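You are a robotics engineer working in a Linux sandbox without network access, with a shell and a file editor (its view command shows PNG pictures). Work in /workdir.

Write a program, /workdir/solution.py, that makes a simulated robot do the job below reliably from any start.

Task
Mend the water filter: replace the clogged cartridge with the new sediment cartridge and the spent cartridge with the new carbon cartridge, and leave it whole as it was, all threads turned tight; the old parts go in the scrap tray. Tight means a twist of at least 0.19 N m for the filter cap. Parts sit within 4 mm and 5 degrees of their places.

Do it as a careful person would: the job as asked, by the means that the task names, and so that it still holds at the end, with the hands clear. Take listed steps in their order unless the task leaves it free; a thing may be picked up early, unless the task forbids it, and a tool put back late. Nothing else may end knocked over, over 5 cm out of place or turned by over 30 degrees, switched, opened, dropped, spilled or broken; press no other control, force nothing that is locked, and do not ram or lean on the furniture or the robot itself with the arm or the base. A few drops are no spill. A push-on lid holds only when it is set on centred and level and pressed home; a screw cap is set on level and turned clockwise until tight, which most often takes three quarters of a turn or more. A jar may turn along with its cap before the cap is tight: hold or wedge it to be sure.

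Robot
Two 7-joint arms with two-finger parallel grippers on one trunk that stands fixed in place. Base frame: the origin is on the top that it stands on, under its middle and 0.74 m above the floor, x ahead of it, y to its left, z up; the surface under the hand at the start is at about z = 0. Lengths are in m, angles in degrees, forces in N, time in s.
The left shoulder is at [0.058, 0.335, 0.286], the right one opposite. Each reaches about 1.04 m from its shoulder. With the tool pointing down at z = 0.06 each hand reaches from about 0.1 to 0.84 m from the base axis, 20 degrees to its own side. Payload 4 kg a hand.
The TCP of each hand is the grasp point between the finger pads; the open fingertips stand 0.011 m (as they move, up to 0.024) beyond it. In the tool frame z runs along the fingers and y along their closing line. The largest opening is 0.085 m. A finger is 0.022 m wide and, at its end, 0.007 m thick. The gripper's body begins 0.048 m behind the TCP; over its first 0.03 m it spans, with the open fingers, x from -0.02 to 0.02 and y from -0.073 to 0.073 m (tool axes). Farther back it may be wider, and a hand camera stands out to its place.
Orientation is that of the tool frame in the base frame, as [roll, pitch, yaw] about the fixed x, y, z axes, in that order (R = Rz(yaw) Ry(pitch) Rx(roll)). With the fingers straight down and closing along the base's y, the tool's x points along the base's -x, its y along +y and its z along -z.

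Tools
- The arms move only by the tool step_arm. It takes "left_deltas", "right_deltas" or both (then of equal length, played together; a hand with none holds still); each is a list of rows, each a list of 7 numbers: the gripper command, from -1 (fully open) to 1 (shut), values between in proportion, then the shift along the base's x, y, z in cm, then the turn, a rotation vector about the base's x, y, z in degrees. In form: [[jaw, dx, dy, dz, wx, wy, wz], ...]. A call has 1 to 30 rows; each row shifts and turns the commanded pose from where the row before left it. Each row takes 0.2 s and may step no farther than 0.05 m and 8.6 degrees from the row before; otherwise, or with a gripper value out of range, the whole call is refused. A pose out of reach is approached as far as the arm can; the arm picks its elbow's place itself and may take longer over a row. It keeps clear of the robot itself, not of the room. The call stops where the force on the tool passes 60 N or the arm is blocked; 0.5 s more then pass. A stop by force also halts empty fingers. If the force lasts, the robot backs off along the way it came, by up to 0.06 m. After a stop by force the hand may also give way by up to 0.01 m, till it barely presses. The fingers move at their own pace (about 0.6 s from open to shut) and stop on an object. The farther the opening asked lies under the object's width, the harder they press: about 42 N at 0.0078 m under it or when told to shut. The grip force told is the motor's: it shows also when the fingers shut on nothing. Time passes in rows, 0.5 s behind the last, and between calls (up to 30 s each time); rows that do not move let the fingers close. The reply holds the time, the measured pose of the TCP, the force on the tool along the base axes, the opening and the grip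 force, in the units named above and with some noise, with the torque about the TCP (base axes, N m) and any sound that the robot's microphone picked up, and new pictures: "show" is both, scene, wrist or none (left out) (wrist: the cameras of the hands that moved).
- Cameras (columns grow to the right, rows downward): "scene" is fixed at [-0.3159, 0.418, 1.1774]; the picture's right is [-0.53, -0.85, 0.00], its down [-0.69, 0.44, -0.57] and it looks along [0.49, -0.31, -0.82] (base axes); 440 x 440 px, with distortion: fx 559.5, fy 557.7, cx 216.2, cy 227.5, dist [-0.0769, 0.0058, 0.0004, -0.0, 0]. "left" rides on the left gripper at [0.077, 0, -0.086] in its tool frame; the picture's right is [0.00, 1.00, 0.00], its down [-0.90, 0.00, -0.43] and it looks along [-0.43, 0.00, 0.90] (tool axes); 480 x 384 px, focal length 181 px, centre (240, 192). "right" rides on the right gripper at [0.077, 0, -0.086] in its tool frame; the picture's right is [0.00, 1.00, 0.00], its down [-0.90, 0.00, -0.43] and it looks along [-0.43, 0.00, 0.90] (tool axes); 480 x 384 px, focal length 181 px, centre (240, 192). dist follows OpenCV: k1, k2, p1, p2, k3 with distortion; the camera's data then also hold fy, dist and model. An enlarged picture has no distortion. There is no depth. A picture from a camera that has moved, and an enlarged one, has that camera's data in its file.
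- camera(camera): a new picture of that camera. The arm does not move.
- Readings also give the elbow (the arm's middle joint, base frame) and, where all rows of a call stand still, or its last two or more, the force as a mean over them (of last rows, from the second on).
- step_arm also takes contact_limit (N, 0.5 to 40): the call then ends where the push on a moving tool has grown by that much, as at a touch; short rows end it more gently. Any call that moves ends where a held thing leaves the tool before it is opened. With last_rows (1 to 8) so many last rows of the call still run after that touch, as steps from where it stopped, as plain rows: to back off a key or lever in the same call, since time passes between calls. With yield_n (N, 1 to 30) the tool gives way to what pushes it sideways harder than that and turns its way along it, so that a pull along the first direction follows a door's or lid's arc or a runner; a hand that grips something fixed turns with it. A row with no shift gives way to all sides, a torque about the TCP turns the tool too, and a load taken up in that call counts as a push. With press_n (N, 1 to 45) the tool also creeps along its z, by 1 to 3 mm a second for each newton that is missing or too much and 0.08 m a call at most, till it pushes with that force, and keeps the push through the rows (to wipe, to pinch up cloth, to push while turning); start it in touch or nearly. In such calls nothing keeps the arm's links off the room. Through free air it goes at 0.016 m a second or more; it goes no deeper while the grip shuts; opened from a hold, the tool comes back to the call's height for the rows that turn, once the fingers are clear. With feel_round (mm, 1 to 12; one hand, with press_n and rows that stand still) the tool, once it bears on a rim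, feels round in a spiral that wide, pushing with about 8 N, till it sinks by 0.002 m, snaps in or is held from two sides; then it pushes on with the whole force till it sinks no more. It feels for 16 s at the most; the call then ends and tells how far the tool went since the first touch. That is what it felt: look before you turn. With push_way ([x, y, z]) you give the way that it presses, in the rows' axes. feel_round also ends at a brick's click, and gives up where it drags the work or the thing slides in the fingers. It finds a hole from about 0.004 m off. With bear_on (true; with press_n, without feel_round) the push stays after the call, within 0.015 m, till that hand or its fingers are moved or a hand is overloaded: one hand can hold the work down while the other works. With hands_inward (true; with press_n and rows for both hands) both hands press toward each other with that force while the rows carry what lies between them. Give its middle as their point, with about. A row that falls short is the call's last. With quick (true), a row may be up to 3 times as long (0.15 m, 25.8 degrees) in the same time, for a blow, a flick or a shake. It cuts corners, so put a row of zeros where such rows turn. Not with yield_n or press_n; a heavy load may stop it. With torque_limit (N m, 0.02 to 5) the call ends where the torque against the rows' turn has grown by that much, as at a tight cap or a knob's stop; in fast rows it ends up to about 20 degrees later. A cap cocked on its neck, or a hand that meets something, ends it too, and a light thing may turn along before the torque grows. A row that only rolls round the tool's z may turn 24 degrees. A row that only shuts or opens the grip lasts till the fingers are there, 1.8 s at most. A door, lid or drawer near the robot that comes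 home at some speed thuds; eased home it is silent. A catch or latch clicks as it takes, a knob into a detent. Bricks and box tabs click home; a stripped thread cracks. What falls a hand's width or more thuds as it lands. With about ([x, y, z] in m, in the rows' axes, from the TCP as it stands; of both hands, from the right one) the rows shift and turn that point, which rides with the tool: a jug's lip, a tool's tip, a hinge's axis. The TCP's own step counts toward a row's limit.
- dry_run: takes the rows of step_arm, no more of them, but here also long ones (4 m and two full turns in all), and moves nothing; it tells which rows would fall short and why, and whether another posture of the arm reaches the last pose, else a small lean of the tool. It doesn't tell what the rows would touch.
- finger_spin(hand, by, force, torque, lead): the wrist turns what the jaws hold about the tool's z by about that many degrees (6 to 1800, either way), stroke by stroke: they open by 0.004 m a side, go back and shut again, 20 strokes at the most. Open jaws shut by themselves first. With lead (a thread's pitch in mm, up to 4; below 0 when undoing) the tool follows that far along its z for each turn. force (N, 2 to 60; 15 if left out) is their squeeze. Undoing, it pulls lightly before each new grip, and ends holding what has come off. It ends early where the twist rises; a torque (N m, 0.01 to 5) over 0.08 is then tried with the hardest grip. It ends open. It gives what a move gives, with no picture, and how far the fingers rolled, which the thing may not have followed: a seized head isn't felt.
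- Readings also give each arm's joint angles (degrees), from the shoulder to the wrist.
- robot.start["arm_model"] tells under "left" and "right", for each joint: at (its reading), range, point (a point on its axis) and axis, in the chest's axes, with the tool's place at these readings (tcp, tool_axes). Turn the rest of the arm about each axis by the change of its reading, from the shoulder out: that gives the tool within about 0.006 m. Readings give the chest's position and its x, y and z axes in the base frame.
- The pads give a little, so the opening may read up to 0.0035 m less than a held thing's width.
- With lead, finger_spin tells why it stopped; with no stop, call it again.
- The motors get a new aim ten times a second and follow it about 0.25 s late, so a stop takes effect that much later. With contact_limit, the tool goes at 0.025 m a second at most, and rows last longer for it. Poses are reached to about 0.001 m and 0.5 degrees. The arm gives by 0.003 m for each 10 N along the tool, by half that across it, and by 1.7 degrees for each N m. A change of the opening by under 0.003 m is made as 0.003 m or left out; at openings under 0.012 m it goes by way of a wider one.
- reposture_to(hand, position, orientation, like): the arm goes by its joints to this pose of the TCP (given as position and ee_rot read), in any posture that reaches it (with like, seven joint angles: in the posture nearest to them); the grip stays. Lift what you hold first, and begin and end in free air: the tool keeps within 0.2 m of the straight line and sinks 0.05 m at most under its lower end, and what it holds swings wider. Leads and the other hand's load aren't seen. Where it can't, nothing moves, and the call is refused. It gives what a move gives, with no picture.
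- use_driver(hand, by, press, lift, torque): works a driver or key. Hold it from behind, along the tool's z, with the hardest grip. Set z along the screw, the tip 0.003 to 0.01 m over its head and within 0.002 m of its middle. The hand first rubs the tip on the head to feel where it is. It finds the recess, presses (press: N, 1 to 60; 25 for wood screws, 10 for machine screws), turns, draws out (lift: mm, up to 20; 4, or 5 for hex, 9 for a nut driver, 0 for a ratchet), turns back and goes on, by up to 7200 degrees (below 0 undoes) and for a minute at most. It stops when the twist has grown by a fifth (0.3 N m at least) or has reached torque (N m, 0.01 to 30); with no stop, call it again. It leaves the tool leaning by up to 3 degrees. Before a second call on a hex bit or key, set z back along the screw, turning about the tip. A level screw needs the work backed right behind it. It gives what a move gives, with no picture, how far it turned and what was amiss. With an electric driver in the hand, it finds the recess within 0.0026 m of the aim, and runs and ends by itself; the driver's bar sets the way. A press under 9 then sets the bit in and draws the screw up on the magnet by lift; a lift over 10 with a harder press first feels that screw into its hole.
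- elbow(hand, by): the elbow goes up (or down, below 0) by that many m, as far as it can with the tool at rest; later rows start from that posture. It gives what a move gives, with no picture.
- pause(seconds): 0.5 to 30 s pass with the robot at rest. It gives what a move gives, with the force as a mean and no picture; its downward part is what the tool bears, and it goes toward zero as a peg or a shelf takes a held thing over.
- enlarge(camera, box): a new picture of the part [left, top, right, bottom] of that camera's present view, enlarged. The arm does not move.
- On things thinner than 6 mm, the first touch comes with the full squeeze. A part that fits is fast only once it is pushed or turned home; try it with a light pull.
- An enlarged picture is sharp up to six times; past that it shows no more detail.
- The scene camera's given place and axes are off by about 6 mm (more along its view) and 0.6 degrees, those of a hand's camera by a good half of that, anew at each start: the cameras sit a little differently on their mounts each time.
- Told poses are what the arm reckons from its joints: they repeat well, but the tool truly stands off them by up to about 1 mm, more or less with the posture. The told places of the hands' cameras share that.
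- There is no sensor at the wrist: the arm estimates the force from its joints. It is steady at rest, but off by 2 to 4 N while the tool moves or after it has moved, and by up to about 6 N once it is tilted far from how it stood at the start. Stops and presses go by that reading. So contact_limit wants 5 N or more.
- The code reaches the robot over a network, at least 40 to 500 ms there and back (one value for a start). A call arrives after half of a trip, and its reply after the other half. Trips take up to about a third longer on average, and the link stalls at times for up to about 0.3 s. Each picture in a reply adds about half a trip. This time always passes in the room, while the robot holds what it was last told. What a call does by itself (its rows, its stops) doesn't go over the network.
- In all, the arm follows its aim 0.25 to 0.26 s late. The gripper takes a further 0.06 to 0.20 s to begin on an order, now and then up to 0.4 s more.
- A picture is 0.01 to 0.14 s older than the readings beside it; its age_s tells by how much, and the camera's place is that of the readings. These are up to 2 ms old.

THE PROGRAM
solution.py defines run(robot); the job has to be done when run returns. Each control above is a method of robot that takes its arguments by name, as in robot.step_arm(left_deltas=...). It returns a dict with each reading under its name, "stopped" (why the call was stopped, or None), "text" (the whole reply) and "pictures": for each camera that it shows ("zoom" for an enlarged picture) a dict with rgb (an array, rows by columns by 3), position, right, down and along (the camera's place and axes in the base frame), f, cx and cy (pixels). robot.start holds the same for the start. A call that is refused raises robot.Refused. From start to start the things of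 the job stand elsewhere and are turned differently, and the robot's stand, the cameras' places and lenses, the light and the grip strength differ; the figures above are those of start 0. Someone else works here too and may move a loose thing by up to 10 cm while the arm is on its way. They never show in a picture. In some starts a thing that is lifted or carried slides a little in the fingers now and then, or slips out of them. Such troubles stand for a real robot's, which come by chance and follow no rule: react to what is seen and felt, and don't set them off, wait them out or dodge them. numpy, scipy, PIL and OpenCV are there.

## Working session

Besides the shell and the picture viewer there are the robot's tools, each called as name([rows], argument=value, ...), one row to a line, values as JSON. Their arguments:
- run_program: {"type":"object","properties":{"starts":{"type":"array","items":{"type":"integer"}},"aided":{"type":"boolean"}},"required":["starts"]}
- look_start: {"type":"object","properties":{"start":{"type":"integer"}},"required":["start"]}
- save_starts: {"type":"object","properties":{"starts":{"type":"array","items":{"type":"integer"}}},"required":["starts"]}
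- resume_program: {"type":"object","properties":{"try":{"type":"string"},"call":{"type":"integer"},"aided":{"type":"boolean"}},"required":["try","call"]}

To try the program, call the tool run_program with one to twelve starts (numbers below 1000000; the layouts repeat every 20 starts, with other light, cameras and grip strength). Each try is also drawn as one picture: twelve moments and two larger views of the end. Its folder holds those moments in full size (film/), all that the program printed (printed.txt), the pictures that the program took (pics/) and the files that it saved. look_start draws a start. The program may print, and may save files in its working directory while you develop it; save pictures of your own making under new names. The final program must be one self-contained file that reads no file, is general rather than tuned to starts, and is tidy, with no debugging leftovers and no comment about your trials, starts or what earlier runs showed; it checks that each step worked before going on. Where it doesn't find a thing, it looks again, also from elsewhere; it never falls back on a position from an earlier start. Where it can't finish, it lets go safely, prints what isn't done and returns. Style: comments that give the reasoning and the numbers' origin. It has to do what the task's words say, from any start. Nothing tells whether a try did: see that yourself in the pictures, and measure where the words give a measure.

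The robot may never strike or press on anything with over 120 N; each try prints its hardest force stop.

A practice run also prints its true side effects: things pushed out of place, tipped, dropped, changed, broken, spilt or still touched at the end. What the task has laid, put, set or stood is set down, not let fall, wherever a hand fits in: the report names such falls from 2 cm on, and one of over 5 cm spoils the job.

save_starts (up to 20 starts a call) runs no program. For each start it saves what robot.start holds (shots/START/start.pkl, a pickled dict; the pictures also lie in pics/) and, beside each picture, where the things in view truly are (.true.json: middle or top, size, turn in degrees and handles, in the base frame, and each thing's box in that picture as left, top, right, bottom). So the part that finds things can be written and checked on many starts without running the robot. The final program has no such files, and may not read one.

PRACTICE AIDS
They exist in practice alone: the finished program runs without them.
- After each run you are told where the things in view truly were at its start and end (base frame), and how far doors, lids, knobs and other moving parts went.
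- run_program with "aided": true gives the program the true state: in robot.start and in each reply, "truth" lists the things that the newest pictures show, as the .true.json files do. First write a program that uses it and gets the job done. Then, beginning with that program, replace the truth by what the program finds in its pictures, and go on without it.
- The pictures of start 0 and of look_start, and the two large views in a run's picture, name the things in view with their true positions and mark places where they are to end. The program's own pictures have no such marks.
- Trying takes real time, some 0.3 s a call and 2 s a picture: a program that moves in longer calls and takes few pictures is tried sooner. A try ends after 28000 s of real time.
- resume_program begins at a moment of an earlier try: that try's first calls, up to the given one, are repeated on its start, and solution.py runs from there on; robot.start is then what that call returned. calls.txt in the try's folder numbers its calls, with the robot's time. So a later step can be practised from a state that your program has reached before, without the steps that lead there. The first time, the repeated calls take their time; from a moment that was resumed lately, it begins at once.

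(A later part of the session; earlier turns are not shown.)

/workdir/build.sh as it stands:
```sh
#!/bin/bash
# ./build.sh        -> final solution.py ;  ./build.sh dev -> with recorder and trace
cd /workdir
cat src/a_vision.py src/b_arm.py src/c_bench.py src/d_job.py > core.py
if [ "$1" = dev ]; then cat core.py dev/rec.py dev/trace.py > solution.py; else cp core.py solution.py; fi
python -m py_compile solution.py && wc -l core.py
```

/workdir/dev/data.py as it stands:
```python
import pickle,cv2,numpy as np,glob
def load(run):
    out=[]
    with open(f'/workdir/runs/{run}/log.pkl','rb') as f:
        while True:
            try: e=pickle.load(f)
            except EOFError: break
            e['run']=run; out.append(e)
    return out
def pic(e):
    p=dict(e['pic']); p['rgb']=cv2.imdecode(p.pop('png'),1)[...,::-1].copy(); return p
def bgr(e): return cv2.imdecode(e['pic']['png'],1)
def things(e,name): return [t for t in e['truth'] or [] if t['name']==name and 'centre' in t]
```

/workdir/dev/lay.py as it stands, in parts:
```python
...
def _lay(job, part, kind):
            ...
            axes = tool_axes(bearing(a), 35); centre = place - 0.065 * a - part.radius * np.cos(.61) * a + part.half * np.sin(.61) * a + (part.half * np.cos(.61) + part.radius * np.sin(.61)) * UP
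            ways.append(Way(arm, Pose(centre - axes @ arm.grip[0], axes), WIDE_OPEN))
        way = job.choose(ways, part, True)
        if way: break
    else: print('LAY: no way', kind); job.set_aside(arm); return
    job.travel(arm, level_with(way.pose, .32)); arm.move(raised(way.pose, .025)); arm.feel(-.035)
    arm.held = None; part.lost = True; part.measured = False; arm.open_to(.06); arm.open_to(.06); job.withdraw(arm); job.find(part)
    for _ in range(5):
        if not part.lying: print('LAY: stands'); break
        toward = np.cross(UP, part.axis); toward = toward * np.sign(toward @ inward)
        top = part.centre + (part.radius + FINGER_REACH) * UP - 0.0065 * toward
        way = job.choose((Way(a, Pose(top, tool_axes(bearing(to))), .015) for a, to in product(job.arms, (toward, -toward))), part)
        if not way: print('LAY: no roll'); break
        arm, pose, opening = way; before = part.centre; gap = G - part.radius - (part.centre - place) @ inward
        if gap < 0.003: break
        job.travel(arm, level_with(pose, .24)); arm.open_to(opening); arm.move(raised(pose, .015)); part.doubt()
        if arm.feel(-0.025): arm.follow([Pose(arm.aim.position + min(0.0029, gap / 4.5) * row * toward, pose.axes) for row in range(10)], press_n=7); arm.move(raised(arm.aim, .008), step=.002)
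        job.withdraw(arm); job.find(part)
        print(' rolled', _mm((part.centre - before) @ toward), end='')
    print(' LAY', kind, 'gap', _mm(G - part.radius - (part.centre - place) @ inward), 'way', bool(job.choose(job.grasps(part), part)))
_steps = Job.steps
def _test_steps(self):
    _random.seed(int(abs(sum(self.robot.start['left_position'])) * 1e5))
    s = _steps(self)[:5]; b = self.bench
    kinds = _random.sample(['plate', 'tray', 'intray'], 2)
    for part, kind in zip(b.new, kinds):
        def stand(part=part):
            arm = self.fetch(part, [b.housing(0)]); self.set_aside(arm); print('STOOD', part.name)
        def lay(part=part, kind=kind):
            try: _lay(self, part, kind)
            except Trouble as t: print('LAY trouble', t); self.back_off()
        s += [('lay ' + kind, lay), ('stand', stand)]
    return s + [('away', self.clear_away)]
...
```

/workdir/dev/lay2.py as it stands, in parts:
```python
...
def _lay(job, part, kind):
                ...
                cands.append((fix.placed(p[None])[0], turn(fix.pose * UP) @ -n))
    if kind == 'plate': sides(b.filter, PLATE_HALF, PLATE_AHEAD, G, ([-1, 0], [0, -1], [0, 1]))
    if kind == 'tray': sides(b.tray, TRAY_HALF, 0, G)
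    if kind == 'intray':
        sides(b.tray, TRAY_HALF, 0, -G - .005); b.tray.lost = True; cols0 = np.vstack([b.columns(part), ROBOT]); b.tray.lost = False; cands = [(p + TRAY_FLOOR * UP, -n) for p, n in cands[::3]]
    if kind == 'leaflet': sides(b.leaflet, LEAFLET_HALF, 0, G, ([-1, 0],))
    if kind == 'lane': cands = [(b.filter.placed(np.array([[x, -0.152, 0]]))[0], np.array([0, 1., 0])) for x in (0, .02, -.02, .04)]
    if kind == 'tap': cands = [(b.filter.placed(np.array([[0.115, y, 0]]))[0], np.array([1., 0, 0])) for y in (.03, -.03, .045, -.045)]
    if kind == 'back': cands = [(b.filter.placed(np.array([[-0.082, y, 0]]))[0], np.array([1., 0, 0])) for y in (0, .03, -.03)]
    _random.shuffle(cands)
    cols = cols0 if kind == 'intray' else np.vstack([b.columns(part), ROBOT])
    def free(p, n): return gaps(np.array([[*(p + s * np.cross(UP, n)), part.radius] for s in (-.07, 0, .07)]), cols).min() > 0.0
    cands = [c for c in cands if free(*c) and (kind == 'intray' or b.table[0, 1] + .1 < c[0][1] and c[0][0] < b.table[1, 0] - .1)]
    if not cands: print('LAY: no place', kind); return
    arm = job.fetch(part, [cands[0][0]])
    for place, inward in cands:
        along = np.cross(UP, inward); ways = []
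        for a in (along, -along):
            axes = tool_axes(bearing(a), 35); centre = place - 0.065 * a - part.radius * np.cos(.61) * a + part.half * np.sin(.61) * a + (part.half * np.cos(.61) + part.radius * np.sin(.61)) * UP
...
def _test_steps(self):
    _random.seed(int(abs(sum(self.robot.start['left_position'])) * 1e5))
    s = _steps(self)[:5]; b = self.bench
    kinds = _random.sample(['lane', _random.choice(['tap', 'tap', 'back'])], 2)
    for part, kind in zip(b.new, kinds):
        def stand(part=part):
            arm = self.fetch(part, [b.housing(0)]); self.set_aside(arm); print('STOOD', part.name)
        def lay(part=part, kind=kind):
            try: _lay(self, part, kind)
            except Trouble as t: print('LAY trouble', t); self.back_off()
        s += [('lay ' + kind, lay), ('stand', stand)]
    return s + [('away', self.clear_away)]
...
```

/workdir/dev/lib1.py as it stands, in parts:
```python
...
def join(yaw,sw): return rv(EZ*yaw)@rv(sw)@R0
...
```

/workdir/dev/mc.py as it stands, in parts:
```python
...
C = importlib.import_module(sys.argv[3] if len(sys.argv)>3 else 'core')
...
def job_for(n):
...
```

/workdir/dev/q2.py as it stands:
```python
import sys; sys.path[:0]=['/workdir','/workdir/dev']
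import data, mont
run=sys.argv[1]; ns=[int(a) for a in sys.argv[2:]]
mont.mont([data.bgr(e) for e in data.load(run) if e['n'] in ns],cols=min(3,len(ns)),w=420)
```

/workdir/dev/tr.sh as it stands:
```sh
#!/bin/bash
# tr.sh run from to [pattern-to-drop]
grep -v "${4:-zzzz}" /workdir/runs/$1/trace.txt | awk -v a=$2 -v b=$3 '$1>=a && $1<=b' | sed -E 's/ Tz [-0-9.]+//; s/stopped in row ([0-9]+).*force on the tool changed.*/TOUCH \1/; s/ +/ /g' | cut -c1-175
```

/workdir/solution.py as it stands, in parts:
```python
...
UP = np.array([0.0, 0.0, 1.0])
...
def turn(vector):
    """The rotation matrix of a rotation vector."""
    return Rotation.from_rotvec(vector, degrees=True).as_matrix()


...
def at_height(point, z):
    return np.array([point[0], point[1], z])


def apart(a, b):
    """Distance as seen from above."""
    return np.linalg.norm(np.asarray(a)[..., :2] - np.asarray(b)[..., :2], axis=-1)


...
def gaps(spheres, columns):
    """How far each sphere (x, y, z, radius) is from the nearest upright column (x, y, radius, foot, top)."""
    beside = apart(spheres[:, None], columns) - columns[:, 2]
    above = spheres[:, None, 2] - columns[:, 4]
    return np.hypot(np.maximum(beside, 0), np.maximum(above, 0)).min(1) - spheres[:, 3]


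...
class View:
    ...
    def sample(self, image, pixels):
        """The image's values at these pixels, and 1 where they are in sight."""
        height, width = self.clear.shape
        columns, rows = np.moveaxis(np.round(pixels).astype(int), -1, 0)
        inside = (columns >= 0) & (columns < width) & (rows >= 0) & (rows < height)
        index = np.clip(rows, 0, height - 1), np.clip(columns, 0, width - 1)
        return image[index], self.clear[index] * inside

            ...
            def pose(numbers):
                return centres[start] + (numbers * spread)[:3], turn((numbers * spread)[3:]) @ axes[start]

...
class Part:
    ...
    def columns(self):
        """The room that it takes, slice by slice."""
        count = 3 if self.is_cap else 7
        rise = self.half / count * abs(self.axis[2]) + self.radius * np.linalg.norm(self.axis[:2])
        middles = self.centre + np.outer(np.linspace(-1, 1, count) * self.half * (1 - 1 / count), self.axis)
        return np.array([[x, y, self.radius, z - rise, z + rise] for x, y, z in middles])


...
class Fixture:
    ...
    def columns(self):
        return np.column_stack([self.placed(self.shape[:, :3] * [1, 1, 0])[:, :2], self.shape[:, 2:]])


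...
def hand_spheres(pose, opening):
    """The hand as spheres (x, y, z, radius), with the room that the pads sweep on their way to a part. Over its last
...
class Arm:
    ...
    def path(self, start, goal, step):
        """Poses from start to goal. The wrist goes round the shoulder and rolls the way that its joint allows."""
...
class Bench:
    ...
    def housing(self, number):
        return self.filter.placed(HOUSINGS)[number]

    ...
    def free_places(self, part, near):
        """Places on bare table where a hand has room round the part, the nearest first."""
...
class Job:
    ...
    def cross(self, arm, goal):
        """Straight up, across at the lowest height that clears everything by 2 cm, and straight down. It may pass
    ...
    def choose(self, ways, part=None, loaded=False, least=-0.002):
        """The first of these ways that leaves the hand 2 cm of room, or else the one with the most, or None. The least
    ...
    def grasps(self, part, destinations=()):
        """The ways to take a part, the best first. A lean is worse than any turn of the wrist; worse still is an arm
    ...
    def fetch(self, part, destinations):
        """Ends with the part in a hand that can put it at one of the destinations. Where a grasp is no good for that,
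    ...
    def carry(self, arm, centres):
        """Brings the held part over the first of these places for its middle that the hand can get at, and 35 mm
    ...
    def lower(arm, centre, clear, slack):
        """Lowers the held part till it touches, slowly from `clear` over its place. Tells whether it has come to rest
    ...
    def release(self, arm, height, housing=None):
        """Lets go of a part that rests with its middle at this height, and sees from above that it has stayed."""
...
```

```bash
cd /workdir && cat > /tmp/n.py <<'E'
import sys; sys.argv=sys.argv[:1]; sys.path.insert(0,'/workdir/dev')
from mc import *
out=[]
for n in range(20):
    job=job_for(n); b=job.bench; row=[]
    for part in b.new+b.old:
        if part.lost: row.append('?'); continue
        w=job.choose(job.grasps(part,[b.housing(0)]),part); h=C.hand_spheres(w.pose,w.opening); cols=np.vstack([b.columns(part),C.ROBOT])
        cols=cols[~((C.apart(cols,w.pose.position)<.045)&(w.pose.position[2]>C.NECK_TOP))]
        row.append('%d%s'%(1000*C.gaps(h,cols).min(),'' if w.opening==C.WIDE_OPEN else 'n'))
    out.append(f'{n}:'+'/'.join(row))
print(' '.join(out))
E
python /tmp/n.py; python - <<'E'
s=open('/workdir/dev/lay2.py').read()
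s=s.replace("    _random.shuffle(cands)\n","""    if kind == 'beside':
        o = [p for p in b.new if p is not part][0]
        cands = [(at_height(o.centre, 0) + 0.047 * turn(a * UP) @ [1., 0, 0], turn(a * UP) @ [-1., 0, 0]) for a in range(0, 360, 30)]
    _random.shuffle(cands)
""")
s=s.replace("['lane', _random.choice(['tap', 'tap', 'back'])]","['lane', 'beside', 'back']")
s=s.replace("np.array([[-0.082, y, 0]])","np.array([[-0.082, y * 1.5, 0]])")
open('/workdir/dev/lay2.py','w').write(s)
E
./build.sh dev && cat dev/lay2.py >> solution.py && python -m py_compile solution.py
```

```text
0:43/61/56/32 1:32/65/51/44 2:55/74/47/31 3:39/45/47/31 4:26/22/52/52 5:121/72/56/32 6:66/64/55/47 7:32/21/44/31 8:41/59/48/31 9:48/48/47/31 10:55/70/31/40 11:83/88/48/31 12:34/49/47/31 13:53/102/48/31 14:75/27/55/47 15:48/39/47/31 16:72/56/47/31 17:48/61/47/31 18:57/38/47/31 19:83/71/31/40
1665 core.py
```

run_program(starts=[0,5,6,7,8,13,15,19], aided=true)

```text
start 0: the program ran to its end; ended at 161 s after 101 calls; force stops 0; side effects: none; picture: runs/034_start0/film.png
truly, at the start (base frame, m): sediment cartridge middle [0.251, 0.265, 0.063], turned 91.0 degrees; carbon cartridge middle [0.332, 0.221, 0.063], turned 120.0 degrees; filter cap middle [0.255, 0.058, 0.146], turned -90.0 degrees; filter cap middle [0.255, -0.058, 0.146], turned -90.0 degrees; clogged cartridge middle [0.255, 0.058, 0.101], turned -90.0 degrees; spent cartridge middle [0.255, -0.058, 0.101], turned -90.0 degrees; scrap tray top [0.245, -0.29, 0.004], turned -90.0 degrees; leaflet middle [0.545, 0.035, 0.133], turned -85.0 degrees; water filter middle [0.283, 0.009, 0.068], turned -90.0 degrees; scrap tray middle [0.245, -0.29, 0.018], turned -90.0 degrees
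truly, at the end (base frame, m): sediment cartridge middle [0.072, 0.003, 0.02], turned -8.0 degrees; carbon cartridge middle [0.332, 0.221, 0.063], turned 120.0 degrees; filter cap middle [0.255, 0.058, 0.146], turned -90.0 degrees; filter cap middle [0.255, -0.058, 0.146], turned -90.0 degrees; clogged cartridge middle [0.255, 0.058, 0.101], turned -90.0 degrees; spent cartridge middle [0.255, -0.058, 0.101], turned -90.0 degrees; scrap tray top [0.245, -0.29, 0.004], turned -90.0 degrees
 LAY back [-183.1, 2.6, 19.5] 82 way None
 126.2 #69 Trying to stand: no hand can get at the sediment cartridge.
 129.8 #73 Trying to stand: no hand can get at the sediment cartridge.
 132.0 #76 Trying to stand: no hand can get at the sediment cartridge.
 134.4 #79 Trying to stand: no hand can get at the sediment cartridge.
 136.6 #82 Trying to stand: no hand can get at the sediment cartridge.
 139.3 #85 Trying to stand: no hand can get at the sediment cartridge.
 141.8 #88 Trying to stand: no hand can get at the sediment cartridge.
 144.7 #91 Trying to stand: no hand can get at the sediment cartridge.
 147.2 #94 Trying to stand: no hand can get at the sediment cartridge.
 150.7 #98 Trying to stand: no hand can get at the sediment cartridge.
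Not done: stand, lay beside, stand, away.
end  161.0 #101

start 5: the program ran to its end; ended at 344 s after 194 calls; force stops 0; side effects: none; picture: runs/034_start5/film.png
truly, at the start (base frame, m): sediment cartridge middle [0.393, 0.311, 0.063], turned 78.0 degrees; carbon cartridge middle [0.218, 0.269, 0.063], turned 137.0 degrees; filter cap middle [0.255, 0.058, 0.146], turned -90.0 degrees; filter cap middle [0.255, -0.058, 0.146], turned -90.0 degrees; clogged cartridge middle [0.255, 0.058, 0.101], turned -90.0 degrees; spent cartridge middle [0.255, -0.058, 0.101], turned -90.0 degrees; scrap tray top [0.245, -0.29, 0.004], turned -90.0 degrees; leaflet middle [0.534, -0.041, 0.133], turned -99.0 degrees; water filter middle [0.283, 0.009, 0.068], turned -90.0 degrees; scrap tray middle [0.245, -0.29, 0.018], turned -90.0 degrees
truly, at the end (base frame, m): 
 LAY lane [-0.8, -157.9, 19.5] 1 way 0.044
STOOD sediment cartridge
LAY: no way beside
STOOD carbon cartridge
The filter is mended.
end  343.8 #194

start 6: the program ran to its end; ended at 213 s after 142 calls; force stops 0; side effects: none; picture: runs/034_start6/film.png
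truly, at the start (base frame, m): sediment cartridge middle [0.193, 0.145, 0.063], turned -26.0 degrees; carbon cartridge middle [0.348, 0.16, 0.063], turned 59.0 degrees; filter cap middle [0.305, 0.008, 0.146], turned -90.0 degrees; filter cap middle [0.305, -0.108, 0.146], turned -90.0 degrees; clogged cartridge middle [0.305, 0.008, 0.101], turned -90.0 degrees; spent cartridge middle [0.305, -0.108, 0.101], turned -90.0 degrees; scrap tray top [0.295, -0.34, 0.004], turned -90.0 degrees; scrap tray middle [0.295, -0.34, 0.018], turned -90.0 degrees; leaflet middle [0.582, -0.045, 0.133], turned -96.0 degrees; water filter middle [0.333, -0.041, 0.068], turned -90.0 degrees
truly, at the end (base frame, m): sediment cartridge middle [0.239, 0.201, 0.063], turned -8.0 degrees; carbon cartridge middle [0.419, 0.18, 0.063], turned 67.0 degrees; filter cap middle [0.305, 0.008, 0.146], turned -90.0 degrees; filter cap middle [0.305, -0.108, 0.146], turned -90.0 degrees; clogged cartridge middle [0.305, 0.008, 0.101], turned -90.0 degrees; spent cartridge middle [0.305, -0.108, 0.101], turned -90.0 degrees; scrap tray top [0.295, -0.34, 0.004], turned -90.0 degrees
LAY: no way back
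STOOD sediment cartridge
LAY: no way beside
STOOD carbon cartridge
The filter is mended.
end  213.1 #142

start 7: the program ran to its end; ended at 192 s after 129 calls; force stops 0; side effects: none; picture: runs/034_start7/film.png
truly, at the start (base frame, m): sediment cartridge middle [0.355, 0.278, 0.063], turned 58.0 degrees; carbon cartridge middle [0.282, 0.237, 0.063], turned -127.0 degrees; filter cap middle [0.355, 0.108, 0.146], turned -90.0 degrees; filter cap middle [0.355, -0.008, 0.146], turned -90.0 degrees; clogged cartridge middle [0.355, 0.108, 0.101], turned -90.0 degrees; spent cartridge middle [0.355, -0.008, 0.101], turned -90.0 degrees; scrap tray top [0.345, -0.24, 0.004], turned -90.0 degrees; water filter middle [0.383, 0.059, 0.068], turned -90.0 degrees; leaflet middle [0.619, 0.077, 0.133], turned -98.0 degrees; scrap tray middle [0.345, -0.24, 0.018], turned -90.0 degrees
truly, at the end (base frame, m): sediment cartridge middle [0.421, 0.28, 0.063], turned 60.0 degrees; carbon cartridge middle [0.321, 0.3, 0.063], turned -111.0 degrees; filter cap middle [0.355, 0.108, 0.146], turned -90.0 degrees; clogged cartridge middle [0.355, 0.108, 0.101], turned -90.0 degrees
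LAY: no way back
STOOD sediment cartridge
LAY: no way beside
STOOD carbon cartridge
The filter is mended.
end  192.2 #129

start 8: the program ran to its end; ended at 448 s after 307 calls; force stops 0; side effects: none; picture: runs/034_start8/film.png
truly, at the start (base frame, m): sediment cartridge middle [0.235, 0.088, 0.063], turned 22.0 degrees; carbon cartridge middle [0.191, 0.275, 0.063], turned -90.0 degrees; filter cap middle [0.355, 0.058, 0.146], turned -90.0 degrees; filter cap middle [0.355, -0.058, 0.146], turned -90.0 degrees; clogged cartridge middle [0.355, 0.058, 0.101], turned -90.0 degrees; spent cartridge middle [0.355, -0.058, 0.101], turned -90.0 degrees; scrap tray top [0.345, -0.29, 0.004], turned -90.0 degrees; scrap tray middle [0.345, -0.29, 0.018], turned -90.0 degrees; water filter middle [0.383, 0.009, 0.068], turned -90.0 degrees; leaflet middle [0.625, 0.13, 0.133], turned -100.0 degrees
truly, at the end (base frame, m): sediment cartridge middle [0.221, 0.18, 0.063], turned -7.0 degrees; carbon cartridge middle [0.42, 0.199, 0.063], turned 99.0 degrees; filter cap middle [0.355, 0.058, 0.146], turned -90.0 degrees; filter cap middle [0.355, -0.058, 0.146], turned -90.0 degrees; clogged cartridge middle [0.355, 0.058, 0.101], turned -90.0 degrees; spent cartridge middle [0.355, -0.058, 0.101], turned -90.0 degrees; scrap tray top [0.345, -0.29, 0.004], turned -90.0 degrees
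LAY trouble the sediment cartridge cannot be brought to its place
STOOD sediment cartridge
 LAY lane [34.3, -147.7, 19.5] -3 way 0.044
STOOD carbon cartridge
The filter is mended.
end  447.9 #307

start 13: the program ran to its end; ended at 474 s after 232 calls; force stops 0; side effects: none; picture: runs/034_start13/film.png
truly, at the start (base frame, m): sediment cartridge middle [0.222, 0.069, 0.063], turned -132.0 degrees; carbon cartridge middle [0.393, 0.255, 0.063], turned 67.0 degrees; filter cap middle [0.355, 0.058, 0.146], turned -90.0 degrees; filter cap middle [0.355, -0.058, 0.146], turned -90.0 degrees; clogged cartridge middle [0.355, 0.058, 0.101], turned -90.0 degrees; spent cartridge middle [0.355, -0.058, 0.101], turned -90.0 degrees; scrap tray top [0.345, -0.29, 0.004], turned -90.0 degrees; leaflet middle [0.631, -0.083, 0.133], turned -82.0 degrees; water filter middle [0.383, 0.009, 0.068], turned -90.0 degrees; scrap tray middle [0.345, -0.29, 0.018], turned -90.0 degrees
truly, at the end (base frame, m): sediment cartridge middle [0.18, 0.12, 0.063], turned -134.0 degrees; carbon cartridge middle [0.52, 0.221, 0.063], turned 79.0 degrees; filter cap middle [0.355, 0.058, 0.146], turned -90.0 degrees; filter cap middle [0.355, -0.058, 0.146], turned -90.0 degrees; clogged cartridge middle [0.355, 0.058, 0.101], turned -90.0 degrees; spent cartridge middle [0.355, -0.058, 0.101], turned -90.0 degrees; scrap tray top [0.345, -0.29, 0.004], turned -90.0 degrees
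LAY: no way beside
STOOD sediment cartridge
 LAY lane [0.9, -161.8, 19.5] 2 way None
 374.9 #182 Trying to stand: the carbon cartridge did not stay where it was put.
STOOD carbon cartridge
The filter is mended.
end  474.3 #232

start 15: the program ran to its end; ended at 545 s after 286 calls; force stops 0; side effects: none; picture: runs/034_start15/film.png
truly, at the start (base frame, m): sediment cartridge middle [0.206, 0.263, 0.063], turned -102.0 degrees; carbon cartridge middle [0.175, 0.08, 0.063], turned -117.0 degrees; filter cap middle [0.305, 0.108, 0.146], turned -90.0 degrees; filter cap middle [0.305, -0.008, 0.146], turned -90.0 degrees; clogged cartridge middle [0.305, 0.108, 0.101], turned -90.0 degrees; spent cartridge middle [0.305, -0.008, 0.101], turned -90.0 degrees; scrap tray top [0.295, -0.24, 0.004], turned -90.0 degrees; leaflet middle [0.551, 0.076, 0.133], turned -86.0 degrees; water filter middle [0.333, 0.059, 0.068], turned -90.0 degrees; scrap tray middle [0.295, -0.24, 0.018], turned -90.0 degrees
truly, at the end (base frame, m): 
LAY: no way beside
STOOD sediment cartridge
 LAY lane [-0.9, -159.8, 19.5] 2 way None
 301.3 #164 Trying to stand: no hand can get at the carbon cartridge.
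STOOD carbon cartridge
The filter is mended.
end  544.5 #286

start 19: the program ran to its end; ended at 353 s after 213 calls; force stops 0; side effects: none; picture: runs/034_start19/film.png
truly, at the start (base frame, m): sediment cartridge middle [0.321, 0.14, 0.063], turned -114.0 degrees; carbon cartridge middle [0.178, 0.143, 0.063], turned 37.0 degrees; filter cap middle [0.355, -0.042, 0.146], turned -90.0 degrees; filter cap middle [0.355, -0.158, 0.146], turned -90.0 degrees; clogged cartridge middle [0.355, -0.042, 0.101], turned -90.0 degrees; spent cartridge middle [0.355, -0.158, 0.101], turned -90.0 degrees; scrap tray top [0.345, -0.39, 0.004], turned -90.0 degrees; water filter middle [0.383, -0.091, 0.068], turned -90.0 degrees; scrap tray middle [0.345, -0.39, 0.018], turned -90.0 degrees; leaflet middle [0.654, -0.061, 0.133], turned -91.0 degrees
truly, at the end (base frame, m): 
LAY: no way beside
STOOD sediment cartridge
 LAY lane [3.0, -157.2, 19.5] -1 way None
STOOD carbon cartridge
The filter is mended.
end  353.1 #213
```

```bash
cd /workdir; dev/tr.sh 034_start15 225 330 "step_arm\|fit q\|reposture" | head -40; echo; dev/tr.sh 034_start8 75 130 "step_arm\|fit q\|reposture" | head -24
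```

```text
 232.6 #125 examine carbon cartridge
 234.4 #128 -> fit q 0.95 [304.1, -107.4, 19.3] [0.9993 0.0244 0.0276]
 234.4 #128 -> fit q 0.24 [339.3, -126.6, 62.5] [0. 0. 1.]
 234.4 #128 -> fit q 0.98 [304.1, -107.3, 19.2] [0.9993 0.0238 0.0281]
 234.4 #128 -> examine carbon cartridge [304.1, -107.3, 19.5] [0.9997 0.0238 0. ] err [0.1, -1.3, 0.5] tilt 90
 234.4 #128 roll_clear carbon cartridge
 255.0 #137 examine carbon cartridge
 256.9 #139 TRACK carbon cartridge [ 0.3041 -0.1073 0.0195] -> [ 0.304 -0.1146 0.0195] (array([0.9986, 0.0523, 0. ]), 'err [0.0, -1.6, -0.5] tilt 90') cpu 0.1
 256.9 #140 -> fit q 1.00 [304.0, -114.0, 19.3] [0.9995 0.0278 0.0154]
 256.9 #140 -> fit q 0.25 [339.0, -126.3, 62.8] [0. 0. 1.]
 256.9 #140 -> fit q 1.00 [304.0, -114.0, 19.3] [0.9995 0.0278 0.0154]
 256.9 #140 -> examine carbon cartridge [304.0, -114.0, 19.5] [0.9996 0.0278 0. ] err [-0.0, -1.0, -0.5] tilt 90
 256.9 #140 roll_clear carbon cartridge
 277.3 #149 examine carbon cartridge
 279.3 #152 -> fit q 0.97 [304.3, -109.6, 19.3] [0.9995 0.0284 0.012 ]
 279.3 #152 -> fit q 0.27 [339.3, -126.1, 62.5] [0. 0. 1.]
 279.3 #152 -> fit q 0.97 [304.3, -109.6, 19.3] [0.9995 0.0281 0.012 ]
 279.3 #152 -> examine carbon cartridge [304.3, -109.6, 19.5] [0.9996 0.0284 0. ] err [0.3, -1.6, -0.5] tilt 90
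 279.3 #152 roll_clear carbon cartridge
 298.2 #160 pick carbon cartridge 
 298.2 #160 examine carbon cartridge
 301.3 #163 TRACK carbon cartridge [ 0.3043 -0.1096 0.0195] -> [ 0.306 -0.1006 0.0195] (array([0.9986, 0.0523, 0. ]), 'err [2.0, -1.6, 0.5] tilt 90') cpu 0.2
 301.3 #164 -> fit q 0.95 [303.9, -100.0, 19.2] [0.9994 0.0235 0.0268]
 301.3 #164 -> fit q 0.27 [334.1, -118.7, 62.4] [0. 0. 1.]
 301.3 #164 -> fit q 0.95 [303.9, -100.0, 19.2] [0.9994 0.023 0.0272]
 301.3 #164 -> examine carbon cartridge [303.9, -100.0, 19.5] [0.9997 0.0235 0. ] err [-0.1, -1.0, 0.5] tilt 90
 301.3 #164 reach_for carbon cartridge 
 301.3 #164 hover carbon cartridge 
 301.3 #164 !!!!! TROUBLE no hand can get at the carbon cartridge
 301.3 #164 back_off 
 304.8 #165 make_room carbon cartridge
 304.8 #165 examine carbon cartridge
 306.0 #168 -> fit q 0.97 [303.9, -99.9, 19.2] [0.9994 0.0236 0.025 ]
 306.0 #168 -> fit q 0.24 [338.4, -104.0, 62.6] [0. 0. 1.]
 306.0 #168 -> fit q 0.97 [303.8, -99.9, 19.2] [0.9994 0.0238 0.0255]
 306.0 #168 -> examine carbon cartridge [303.8, -99.9, 19.5] [0.9997 0.0238 0. ] err [-0.2, -0.9, 0.5] tilt 90
 306.0 #168 roll_clear carbon cartridge
 326.8 #177 examine carbon cartridge
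 328.6 #179 TRACK carbon cartridge [ 0.3038 -0.0999 0.0195] -> [ 0.304 -0.1166 0.0195] (array([0.9986, 0.0523, 0. ]), 'err [0.0, -4.6, -0.5] tilt 90') cpu 0.2
 328.6 #180 -> fit q 1.00 [304.1, -113.7, 19.3] [0.9995 0.0284 0.0125]

 78.1 #50 set_down left 
 78.1 #50 carry left 
 80.0 #52 carry left 
 82.4 #55 carry left 
 83.9 #57 check_grip left 
 83.9 #58 -> fit q 0.87 [160.5, 170.3, 260.4] [ 0. -0. 1.]
 83.9 #58 -> fit q 0.90 [160.4, 170.3, 260.5] [0.0026 0.0011 1. ]
 83.9 #58 -> check_grip left [-0.1, 0.0, 59.5] [ 0.0052 0. -1. ] err [-0.2, 0.6, -0.2] tilt 0
 83.9 #58 lower left 
 92.0 #61 -> lower left True -0.0
 92.0 #61 release left 
 95.9 #64 examine sediment cartridge
 96.8 #67 -> fit q 0.82 [179.3, 140.7, 61.9] [0. 0. 1.]
 96.8 #67 -> fit q 0.82 [179.3, 140.7, 61.9] [0. 0. 1.]
 96.8 #67 -> fit q 0.34 [169.9, 206.0, 19.5] [0.3595 0.9235 0.1336]
 96.8 #67 -> examine sediment cartridge [179.3, 140.7, 62.5] [0. 0. 1.] err [-0.7, 0.7, -0.5] tilt 0
 96.8 #67 make_room sediment cartridge
 96.8 #67 pick sediment cartridge 
 96.8 #67 reach_for sediment cartridge 
 96.8 #67 hover sediment cartridge 
 100.9 #69 sight left sediment cartridge
 100.9 #71 -> fit q 0.79 [179.6, 140.5, 62.8] [0. 0. 1.]
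 100.9 #71 -> sight left sediment cartridge [179.6, 140.5, 62.5] z 62.8 err [-0.4, 0.5, -0.5] tilt 0
 107.3 #75 sight left sediment cartridge
```

```bash
cd /workdir && python - <<'E'
s=open('/workdir/dev/lay.py').read()
s=s.replace("    _random.shuffle(cands)\n","""    if kind == 'open':
        cands = [(p, turn(a * UP) @ [1., 0, 0]) for p in b.free_places(part, [0.36, 0.42])[:3] for a in (60, 90, 120, 270)]
    _random.shuffle(cands)
""")
s=s.replace("        if not part.lying: print('LAY: stands'); break\n","        if not part.lying or kind == 'open': break\n")
s=s.replace("    print(' LAY', kind, 'gap'","""    if kind == 'open':
        other = [p for p in b.new if p is not part][0]; spots = [at_height(part.centre + side * 0.045 * np.cross(UP, part.axis), other.half) for side in (1, -1)]
        arm = job.fetch(other, spots); c = job.carry(arm, spots); job.lower(arm, c, .05, .027); job.release(arm, c[2])
    print(' LAY', kind, 'gap'""")
s=s.replace("kinds = _random.sample(['plate', 'tray', 'intray'], 2)","kinds = ['open', _random.choice(['plate', 'tray', 'intray'])]")
open('/workdir/dev/lay3.py','w').write(s)
E
./build.sh dev && cat dev/lay3.py >> solution.py && python -m py_compile solution.py
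```

```text
1665 core.py
```

run_program(starts=[8,10,11,13,16,19], aided=true)

```text
start 8: the program ran to its end; ended at 504 s after 303 calls; force stops 0; side effects: none; picture: runs/035_start8/film.png
truly, at the start (base frame, m): sediment cartridge middle [0.235, 0.088, 0.063], turned 22.0 degrees; carbon cartridge middle [0.191, 0.275, 0.063], turned -90.0 degrees; filter cap middle [0.355, 0.058, 0.146], turned -90.0 degrees; filter cap middle [0.355, -0.058, 0.146], turned -90.0 degrees; clogged cartridge middle [0.355, 0.058, 0.101], turned -90.0 degrees; spent cartridge middle [0.355, -0.058, 0.101], turned -90.0 degrees; scrap tray top [0.345, -0.29, 0.004], turned -90.0 degrees; scrap tray middle [0.345, -0.29, 0.018], turned -90.0 degrees; water filter middle [0.383, 0.009, 0.068], turned -90.0 degrees; leaflet middle [0.625, 0.13, 0.133], turned -100.0 degrees
truly, at the end (base frame, m): sediment cartridge middle [0.54, -0.18, 0.063], turned 67.0 degrees; carbon cartridge middle [0.52, 0.438, 0.063], turned 14.0 degrees; filter cap middle [0.355, 0.058, 0.146], turned -90.0 degrees; filter cap middle [0.355, -0.058, 0.146], turned -90.0 degrees; clogged cartridge middle [0.355, 0.058, 0.101], turned -90.0 degrees; spent cartridge middle [0.355, -0.058, 0.101], turned -90.0 degrees; scrap tray top [0.345, -0.29, 0.004], turned -90.0 degrees
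 LAY open gap 49.4 way True
STOOD sediment cartridge
 rolled 13.8 rolled 19.5 rolled 11.0 LAY tray gap -2.2 way False
STOOD carbon cartridge
The filter is mended.
end  504.4 #303

start 10: the program ran to its end; ended at 454 s after 281 calls; force stops 0; side effects: none; picture: runs/035_start10/film.png
truly, at the start (base frame, m): sediment cartridge middle [0.21, -0.026, 0.063], turned 138.0 degrees; carbon cartridge middle [0.466, 0.167, 0.063], turned -24.0 degrees; filter cap middle [0.355, -0.042, 0.146], turned -90.0 degrees; filter cap middle [0.355, -0.158, 0.146], turned -90.0 degrees; clogged cartridge middle [0.355, -0.042, 0.101], turned -90.0 degrees; spent cartridge middle [0.355, -0.158, 0.101], turned -90.0 degrees; scrap tray top [0.345, -0.39, 0.004], turned -90.0 degrees; leaflet middle [0.647, -0.034, 0.133], turned -91.0 degrees; scrap tray middle [0.345, -0.39, 0.018], turned -90.0 degrees; water filter middle [0.383, -0.091, 0.068], turned -90.0 degrees
truly, at the end (base frame, m): 
 LAY open gap 45.1 way True
 214.1 #122 Trying to stand: the fingers missed the sediment cartridge.
STOOD sediment cartridge
 rolled 14.5 rolled 16.5LAY: no roll
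 LAY intray gap 8.8 way False
 421.3 #248 Trying to stand: no hand can get at the carbon cartridge.
 425.0 #252 Trying to stand: no hand can get at the carbon cartridge.
 428.6 #256 Trying to stand: no hand can get at the carbon cartridge.
 432.0 #260 Trying to stand: no hand can get at the carbon cartridge.
 434.4 #263 Trying to stand: no hand can get at the carbon cartridge.
 436.9 #266 Trying to stand: no hand can get at the carbon cartridge.
 439.3 #269 Trying to stand: no hand can get at the carbon cartridge.
 441.9 #272 Trying to stand: no hand can get at the carbon cartridge.
 444.4 #275 Trying to stand: no hand can get at the carbon cartridge.
 446.8 #278 Trying to stand: no hand can get at the carbon cartridge.
Not done: stand, away.
end  453.6 #281

start 11: the program ran to its end; ended at 545 s after 310 calls; force stops 0; side effects: none; picture: runs/035_start11/film.png
truly, at the start (base frame, m): sediment cartridge middle [0.424, 0.225, 0.063], turned -40.0 degrees; carbon cartridge middle [0.254, 0.234, 0.063], turned 154.0 degrees; filter cap middle [0.355, 0.058, 0.146], turned -90.0 degrees; filter cap middle [0.355, -0.058, 0.146], turned -90.0 degrees; clogged cartridge middle [0.355, 0.058, 0.101], turned -90.0 degrees; spent cartridge middle [0.355, -0.058, 0.101], turned -90.0 degrees; scrap tray top [0.345, -0.29, 0.004], turned -90.0 degrees; leaflet middle [0.659, 0.063, 0.133], turned -92.0 degrees; water filter middle [0.383, 0.009, 0.068], turned -90.0 degrees; scrap tray middle [0.345, -0.29, 0.018], turned -90.0 degrees
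truly, at the end (base frame, m): sediment cartridge middle [0.201, -0.04, 0.063], turned 157.0 degrees; carbon cartridge middle [0.22, -0.48, 0.063], turned -14.0 degrees; filter cap middle [0.355, 0.058, 0.146], turned -90.0 degrees; filter cap middle [0.355, -0.058, 0.146], turned -90.0 degrees; clogged cartridge middle [0.355, 0.058, 0.101], turned -90.0 degrees; spent cartridge middle [0.355, -0.058, 0.101], turned -90.0 degrees; scrap tray top [0.345, -0.29, 0.004], turned -90.0 degrees
 LAY open gap 40.7 way True
STOOD sediment cartridge
LAY trouble the carbon cartridge cannot be brought to its place
STOOD carbon cartridge
The filter is mended.
end  545.1 #310

start 13: the program ran to its end; ended at 541 s after 297 calls; force stops 0; side effects: none; picture: runs/035_start13/film.png
truly, at the start (base frame, m): sediment cartridge middle [0.222, 0.069, 0.063], turned -132.0 degrees; carbon cartridge middle [0.393, 0.255, 0.063], turned 67.0 degrees; filter cap middle [0.355, 0.058, 0.146], turned -90.0 degrees; filter cap middle [0.355, -0.058, 0.146], turned -90.0 degrees; clogged cartridge middle [0.355, 0.058, 0.101], turned -90.0 degrees; spent cartridge middle [0.355, -0.058, 0.101], turned -90.0 degrees; scrap tray top [0.345, -0.29, 0.004], turned -90.0 degrees; leaflet middle [0.631, -0.083, 0.133], turned -82.0 degrees; water filter middle [0.383, 0.009, 0.068], turned -90.0 degrees; scrap tray middle [0.345, -0.29, 0.018], turned -90.0 degrees
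truly, at the end (base frame, m): sediment cartridge middle [0.52, 0.22, 0.063], turned -175.0 degrees; carbon cartridge middle [0.18, -0.14, 0.063], turned -115.0 degrees; filter cap middle [0.355, 0.058, 0.146], turned -90.0 degrees; filter cap middle [0.355, -0.058, 0.146], turned -90.0 degrees; clogged cartridge middle [0.355, 0.058, 0.101], turned -90.0 degrees; spent cartridge middle [0.355, -0.058, 0.101], turned -90.0 degrees; scrap tray top [0.345, -0.29, 0.004], turned -90.0 degrees
 LAY open gap 29.4 way True
STOOD sediment cartridge
LAY trouble the carbon cartridge cannot be brought to its place
STOOD carbon cartridge
The filter is mended.
end  541.2 #297

start 16: the program ran to its end; ended at 401 s after 248 calls; force stops 0; side effects: none; picture: runs/035_start16/film.png
truly, at the start (base frame, m): sediment cartridge middle [0.31, 0.449, 0.063], turned 129.0 degrees; carbon cartridge middle [0.273, 0.315, 0.063], turned -23.0 degrees; filter cap middle [0.305, 0.108, 0.146], turned -90.0 degrees; filter cap middle [0.305, -0.008, 0.146], turned -90.0 degrees; clogged cartridge middle [0.305, 0.108, 0.101], turned -90.0 degrees; spent cartridge middle [0.305, -0.008, 0.101], turned -90.0 degrees; scrap tray top [0.295, -0.24, 0.004], turned -90.0 degrees; water filter middle [0.333, 0.059, 0.068], turned -90.0 degrees; leaflet middle [0.563, 0.116, 0.133], turned -97.0 degrees; scrap tray middle [0.295, -0.24, 0.018], turned -90.0 degrees
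truly, at the end (base frame, m): sediment cartridge middle [0.501, -0.2, 0.063], turned 111.0 degrees; carbon cartridge middle [0.279, 0.26, 0.063], turned 4.0 degrees; filter cap middle [0.305, 0.108, 0.146], turned -90.0 degrees; filter cap middle [0.305, -0.008, 0.146], turned -90.0 degrees; clogged cartridge middle [0.305, 0.108, 0.101], turned -90.0 degrees; spent cartridge middle [0.305, -0.008, 0.101], turned -90.0 degrees; scrap tray top [0.295, -0.24, 0.004], turned -90.0 degrees
 LAY open gap 31.6 way True
STOOD sediment cartridge
LAY: no way intray
STOOD carbon cartridge
The filter is mended.
end  401.0 #248

start 19: the program ran to its end; ended at 536 s after 300 calls; force stops 0; side effects: none; picture: runs/035_start19/film.png
truly, at the start (base frame, m): sediment cartridge middle [0.321, 0.14, 0.063], turned -114.0 degrees; carbon cartridge middle [0.178, 0.143, 0.063], turned 37.0 degrees; filter cap middle [0.355, -0.042, 0.146], turned -90.0 degrees; filter cap middle [0.355, -0.158, 0.146], turned -90.0 degrees; clogged cartridge middle [0.355, -0.042, 0.101], turned -90.0 degrees; spent cartridge middle [0.355, -0.158, 0.101], turned -90.0 degrees; scrap tray top [0.345, -0.39, 0.004], turned -90.0 degrees; water filter middle [0.383, -0.091, 0.068], turned -90.0 degrees; scrap tray middle [0.345, -0.39, 0.018], turned -90.0 degrees; leaflet middle [0.654, -0.061, 0.133], turned -91.0 degrees
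truly, at the end (base frame, m): sediment cartridge middle [0.46, 0.1, 0.063], turned 129.0 degrees; carbon cartridge middle [0.2, -0.181, 0.063], turned 100.0 degrees; filter cap middle [0.355, -0.042, 0.146], turned -90.0 degrees; filter cap middle [0.355, -0.158, 0.146], turned -90.0 degrees; clogged cartridge middle [0.355, -0.042, 0.101], turned -90.0 degrees; spent cartridge middle [0.355, -0.158, 0.101], turned -90.0 degrees; scrap tray top [0.345, -0.39, 0.004], turned -90.0 degrees
 LAY open gap 31.4 way True
STOOD sediment cartridge
LAY trouble the carbon cartridge cannot be brought to its place
STOOD carbon cartridge
The filter is mended.
end  535.8 #300
```

```bash
cd /workdir && dev/tr.sh 035_start10 192 250 "fit q\|reposture" | sed -E 's/\[[-0-9, ]+\] *(TOUCH|$)/\1/' | cut -c1-150 | head -50; python dev/q2.py 035_start10 $(grep -B14 "TROUBLE the fingers missed" runs/035_start10/trace.txt | grep -- "-> sight" | sed -E 's/.*#([0-9]+).*/\1/') 126 127
```

```text
 194.9 #111 step_arm l [0.3043, 0.6505, 0.3798] [-180.0, -0.1, 51.9] F [0.5, 1.3, 0.8] op 0.0851 
 203.1 #113 step_arm r [0.2755, 0.0975, 0.2447] [-179.8, 36.3, 149.7] F [0.6, -1.0, 1.0] op 0.0851 
 204.0 #114 step_arm r [0.2593, 0.117, 0.2401] [-180.0, 40.2, 156.1] F [0.1, 0.4, 1.0] op 0.0851 
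 205.2 #115 step_arm r [0.2595, 0.1165, 0.1904] [-180.0, 40.2, 156.1] F [-1.4, 1.9, 1.5] op 0.0851 
 205.2 #115 sight right sediment cartridge
 205.2 #117 -> fit q 0.91 [300.1, 100.2, 19.4] [ 0.9162 -0.4007 0.0015]
 205.2 #117 -> sight right sediment cartridge [300.1, 100.2, 19.5] z 19.4 err [0.1, 0.2, 0.5] tilt 90
 207.0 #118 step_arm r [0.2595, 0.1167, 0.1904] [179.9, 40.2, 156.0] F [-1.5, 1.8, 1.3] op 0.0851 
 208.0 #119 step_arm r [0.26, 0.1174, 0.1901] [179.9, 40.2, 156.5] F [-1.1, 0.9, 1.6] op 0.0851 
 209.6 #120 step_arm r [0.2603, 0.1175, 0.0882] [179.9, 40.2, 156.5] F [-0.4, 0.8, 2.2] op 0.0851 
 212.6 #121 step_arm r [0.2602, 0.1176, 0.0279] [179.9, 40.2, 156.5] F [-1.5, -0.4, 1.3] op 0.0851 
 214.1 #122 step_arm r [0.2602, 0.1174, 0.0277] [179.9, 40.2, 156.5] F [-1.4, -0.4, 1.3] op 0.0 
 214.1 #122 !!!!! TROUBLE the fingers missed the sediment cartridge
 214.1 #122 back_off 
 215.3 #123 step_arm r [0.2602, 0.1175, 0.0277] [179.9, 40.2, 156.5] F [-1.4, -0.3, 1.4] op 0.0148 
 217.7 #124 step_arm r [0.2596, 0.1172, 0.2411] [179.9, 40.1, 156.5] F [-0.3, 1.1, 0.3] op 0.0148 
 219.1 #125 step_arm r [0.2599, 0.1169, 0.2407] [179.9, 40.2, 156.5] F [-0.1, 1.0, 0.2] op 0.0848 
 219.1 #125 make_room sediment cartridge
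 219.1 #125 examine sediment cartridge
 223.9 #126 step_arm r [0.3002, 0.0998, 0.2406] [-179.8, -0.2, 60.9] F [-1.2, 0.8, 0.9] op 0.0848 
 223.9 #127 TRACK sediment cartridge [0.3001 0.1002 0.0195] -> [0.368 0.0785 0.0195] (array([-0.9781, 0.2079, 0. ]), 'err [0.0, -0.5, -0.5] tilt 90') 
 223.9 #128 -> fit q 1.00 [368.3, 78.8, 19.2] [-0.98 0.1991 -0.0036]
 223.9 #128 -> fit q 0.21 [326.3, 91.0, 62.5] [0. 0. 1.]
 223.9 #128 -> fit q 1.00 [368.3, 78.8, 19.2] [-0.98 0.1991 -0.0036]
 223.9 #128 -> examine sediment cartridge [368.3, 78.8, 19.5] [-0.98 0.1991 0. ] err [0.3, -0.2, -0.5] tilt 90
 223.9 #128 pick sediment cartridge 
 223.9 #128 reach_for sediment cartridge 
 223.9 #128 hover sediment cartridge 
 230.4 #129 step_arm r [0.3254, 0.0868, 0.2406] [179.9, 39.8, 168.6] F [-1.5, 0.1, 0.0] op 0.0848 
 231.6 #130 step_arm r [0.3253, 0.0865, 0.19] [180.0, 40.3, 168.5] F [-0.2, 0.6, 2.1] op 0.0848 
 231.6 #130 sight right sediment cartridge
 231.6 #132 -> fit q 0.94 [368.0, 78.7, 19.7] [-0.9797 0.2003 -0.0009]
 231.6 #132 -> sight right sediment cartridge [368.0, 78.7, 19.5] z 19.7 err [0.0, -0.3, -0.5] tilt 90
 233.6 #133 step_arm r [0.3255, 0.0865, 0.1904] [179.9, 40.2, 168.5] F [-0.2, 0.6, 2.0] op 0.0527 
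 235.2 #134 step_arm r [0.325, 0.087, 0.0885] [179.9, 40.2, 168.5] F [-1.1, 0.6, 2.2] op 0.0527 
 238.2 #135 step_arm r [0.325, 0.0865, 0.0281] [179.9, 40.2, 168.5] F [-1.1, 0.0, 1.5] op 0.0527 
 239.7 #136 step_arm r [0.3252, 0.0866, 0.0284] [179.9, 40.2, 168.5] F [-0.3, -0.2, 1.7] op 0.0389 
 242.8 #137 step_arm r [0.325, 0.0867, 0.3215] [179.9, 40.2, 168.4] F [-0.5, 0.4, -1.0] op 0.0389 
 243.8 #138 step_arm r [0.3254, 0.0877, 0.3193] [-179.5, 40.0, 168.9] F [-0.3, 0.6, -0.1] op 0.0389 
 243.8 #138 set_down right 
 243.8 #138 carry right 
```

```bash
cd /workdir; ./build.sh && awk 'length>120{print FILENAME":"FNR": "length}' solution.py; grep -n -i -E "trial|start [0-9]|earlier run|debug|truth|open\(|pickle|TODO|TEMP" solution.py; python - <<'E'
import ast,re,collections
src=open('/workdir/solution.py').read(); t=ast.parse(src)
words=collections.Counter(re.findall(r'[A-Za-z_][A-Za-z_0-9]*',re.sub(r'#.*','',src)))
names=set()
for n in ast.walk(t):
    if isinstance(n,(ast.FunctionDef,ast.ClassDef)): names.add(n.name)
    if isinstance(n,(ast.Import,ast.ImportFrom)): names|={a.asname or a.name for a in n.names}
    if isinstance(n,ast.Name) and isinstance(n.ctx,ast.Store): names.add(n.id)
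    if isinstance(n,ast.Attribute) and isinstance(n.ctx,ast.Store): names.add(n.attr)
print('used once:',[n for n in names if words[n]<2])
for f in ast.walk(t):
    if isinstance(f,ast.FunctionDef):
        st={n.id for n in ast.walk(f) if isinstance(n,ast.Name) and isinstance(n.ctx,ast.Store)}|{a.arg for a in f.args.args}
        ld={n.id for n in ast.walk(f) if isinstance(n,ast.Name) and isinstance(n.ctx,ast.Load)}
        if st-ld-{'_','self'}: print(f.name,st-ld-{'_','self'})
E
diff dev/core_030.py solution.py | grep '^>' | cut -c3-
```

```text
1665 core.py
1622:    def attempt(self, name, step, tries=10):
1658:        if not job.attempt(name, step):
1659:            if not job.attempt('put down what is held', job.back_off, 2):
1662:            job.attempt('take the hands away', job.clear_away, 2)
used once: ['run']
    """The hand as spheres (x, y, z, radius), with the room that the pads sweep on their way to a part. Over its last
    6 mm a finger is 7 mm thick, behind that 14."""
    backs = [(x, half + 0.008, z, 0.006) for x, z in product((-0.006, 0.006), (0.010, -0.002))]
    body = [(0, half + 0.010, -0.018, 0.014), (0, 0.036 + half / 2.5, -0.048, 0.022), (0, 0.048, -0.072, 0.025),
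            (0.083, 0.024, -0.098, 0.028)]
    spheres = np.array([(x, side * y, z, radius) for x, y, z, radius in pads + backs + body for side in (1, -1)]
def cramped(way, part):
    """For a narrow place: like this grasp of a lying part, but anywhere along it and 6 mm higher, where the fingertips
    still come 9 mm under its axis. They need next to no play, since it rolls aside from one that brushes it."""
    shifts = offsets(span(part.half - 0.018, 0.022), span(0.003, 0.003)) @ [part.axis, np.cross(UP, part.axis)]
    middle = level_with(Pose(part.centre, way.pose.axes), way.pose.position[2] + 0.006)
    return [Way(way.arm, moved(middle, shift), 2 * part.radius + 0.005) for shift in shifts]


    def choose(self, ways, part=None, loaded=False, least=-0.002):
        """The first of these ways that leaves the hand 2 cm of room, or else the one with the most, or None. The least
        room is under zero since the spheres and columns are a little larger than the things. The arm has to reach
        the way from above. One that has ended in trouble before is the last resort."""
        best, most = None, least
        ways = [way for _, way in sorted(ways, key=lambda pair: pair[0])]
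        if part.lying and not self.choose(ways, part, least=0.003):
            steep = [way for way in ways if way.opening == WIDE_OPEN and way.pose.axes[2, 2] < -0.95]
            ways += [other for way in steep for other in cramped(way, part)]
        return ways
        expected = copy(part)
        arm, (position, axes), opening = self.hover(part, ways)
        grasp = moved(grasp_pose(part, axes), position - grasp_pose(expected, axes).position)
        """Rolls a lying part to where it has more room, if it can. The fingertips on it go twice as far, and it passes
        under them by as much as it rolls: up to 13 of their 22 mm of width."""
        columns, spheres = np.vstack([self.bench.columns(part), ROBOT]), np.column_stack([spine, [0] * 3])
        shift = max(offsets(span(0.013, 0.004)) * np.cross(UP, part.axis),
                    key=lambda by: gaps(spheres + [*by, 0], columns).min())
        ways = [Way(arm, Pose(point - (part.radius + FINGER_REACH) * axes[:, 2] - shift / 2, axes), 0.015)
                for axes in (tool_axes(bearing(side * shift), side * lean) for lean, side in product((0, 7), (1, -1)))
        ends = (self.choose([Way(arm, moved(pose, 2 * shift), opening)], part) for arm, pose, opening in ways)
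        way = shift.any() and self.choose(compress(ways, ends), part)
            return False
            arm.follow([moved(arm.aim, by * shift) for by in np.linspace(0, 2, 10)], press_n=7)
        return True
        """Where no hand has room to take a part, it is rolled clear, or else a loose one next to it is moved away."""
            if self.choose(self.grasps(part), part, least=0):
            if not (part.lying and self.roll_clear(part)):
                beside = [other for other in self.bench.loose_beside(part) if self.choose(self.grasps(other), other)]
                if not beside:
                    return
```

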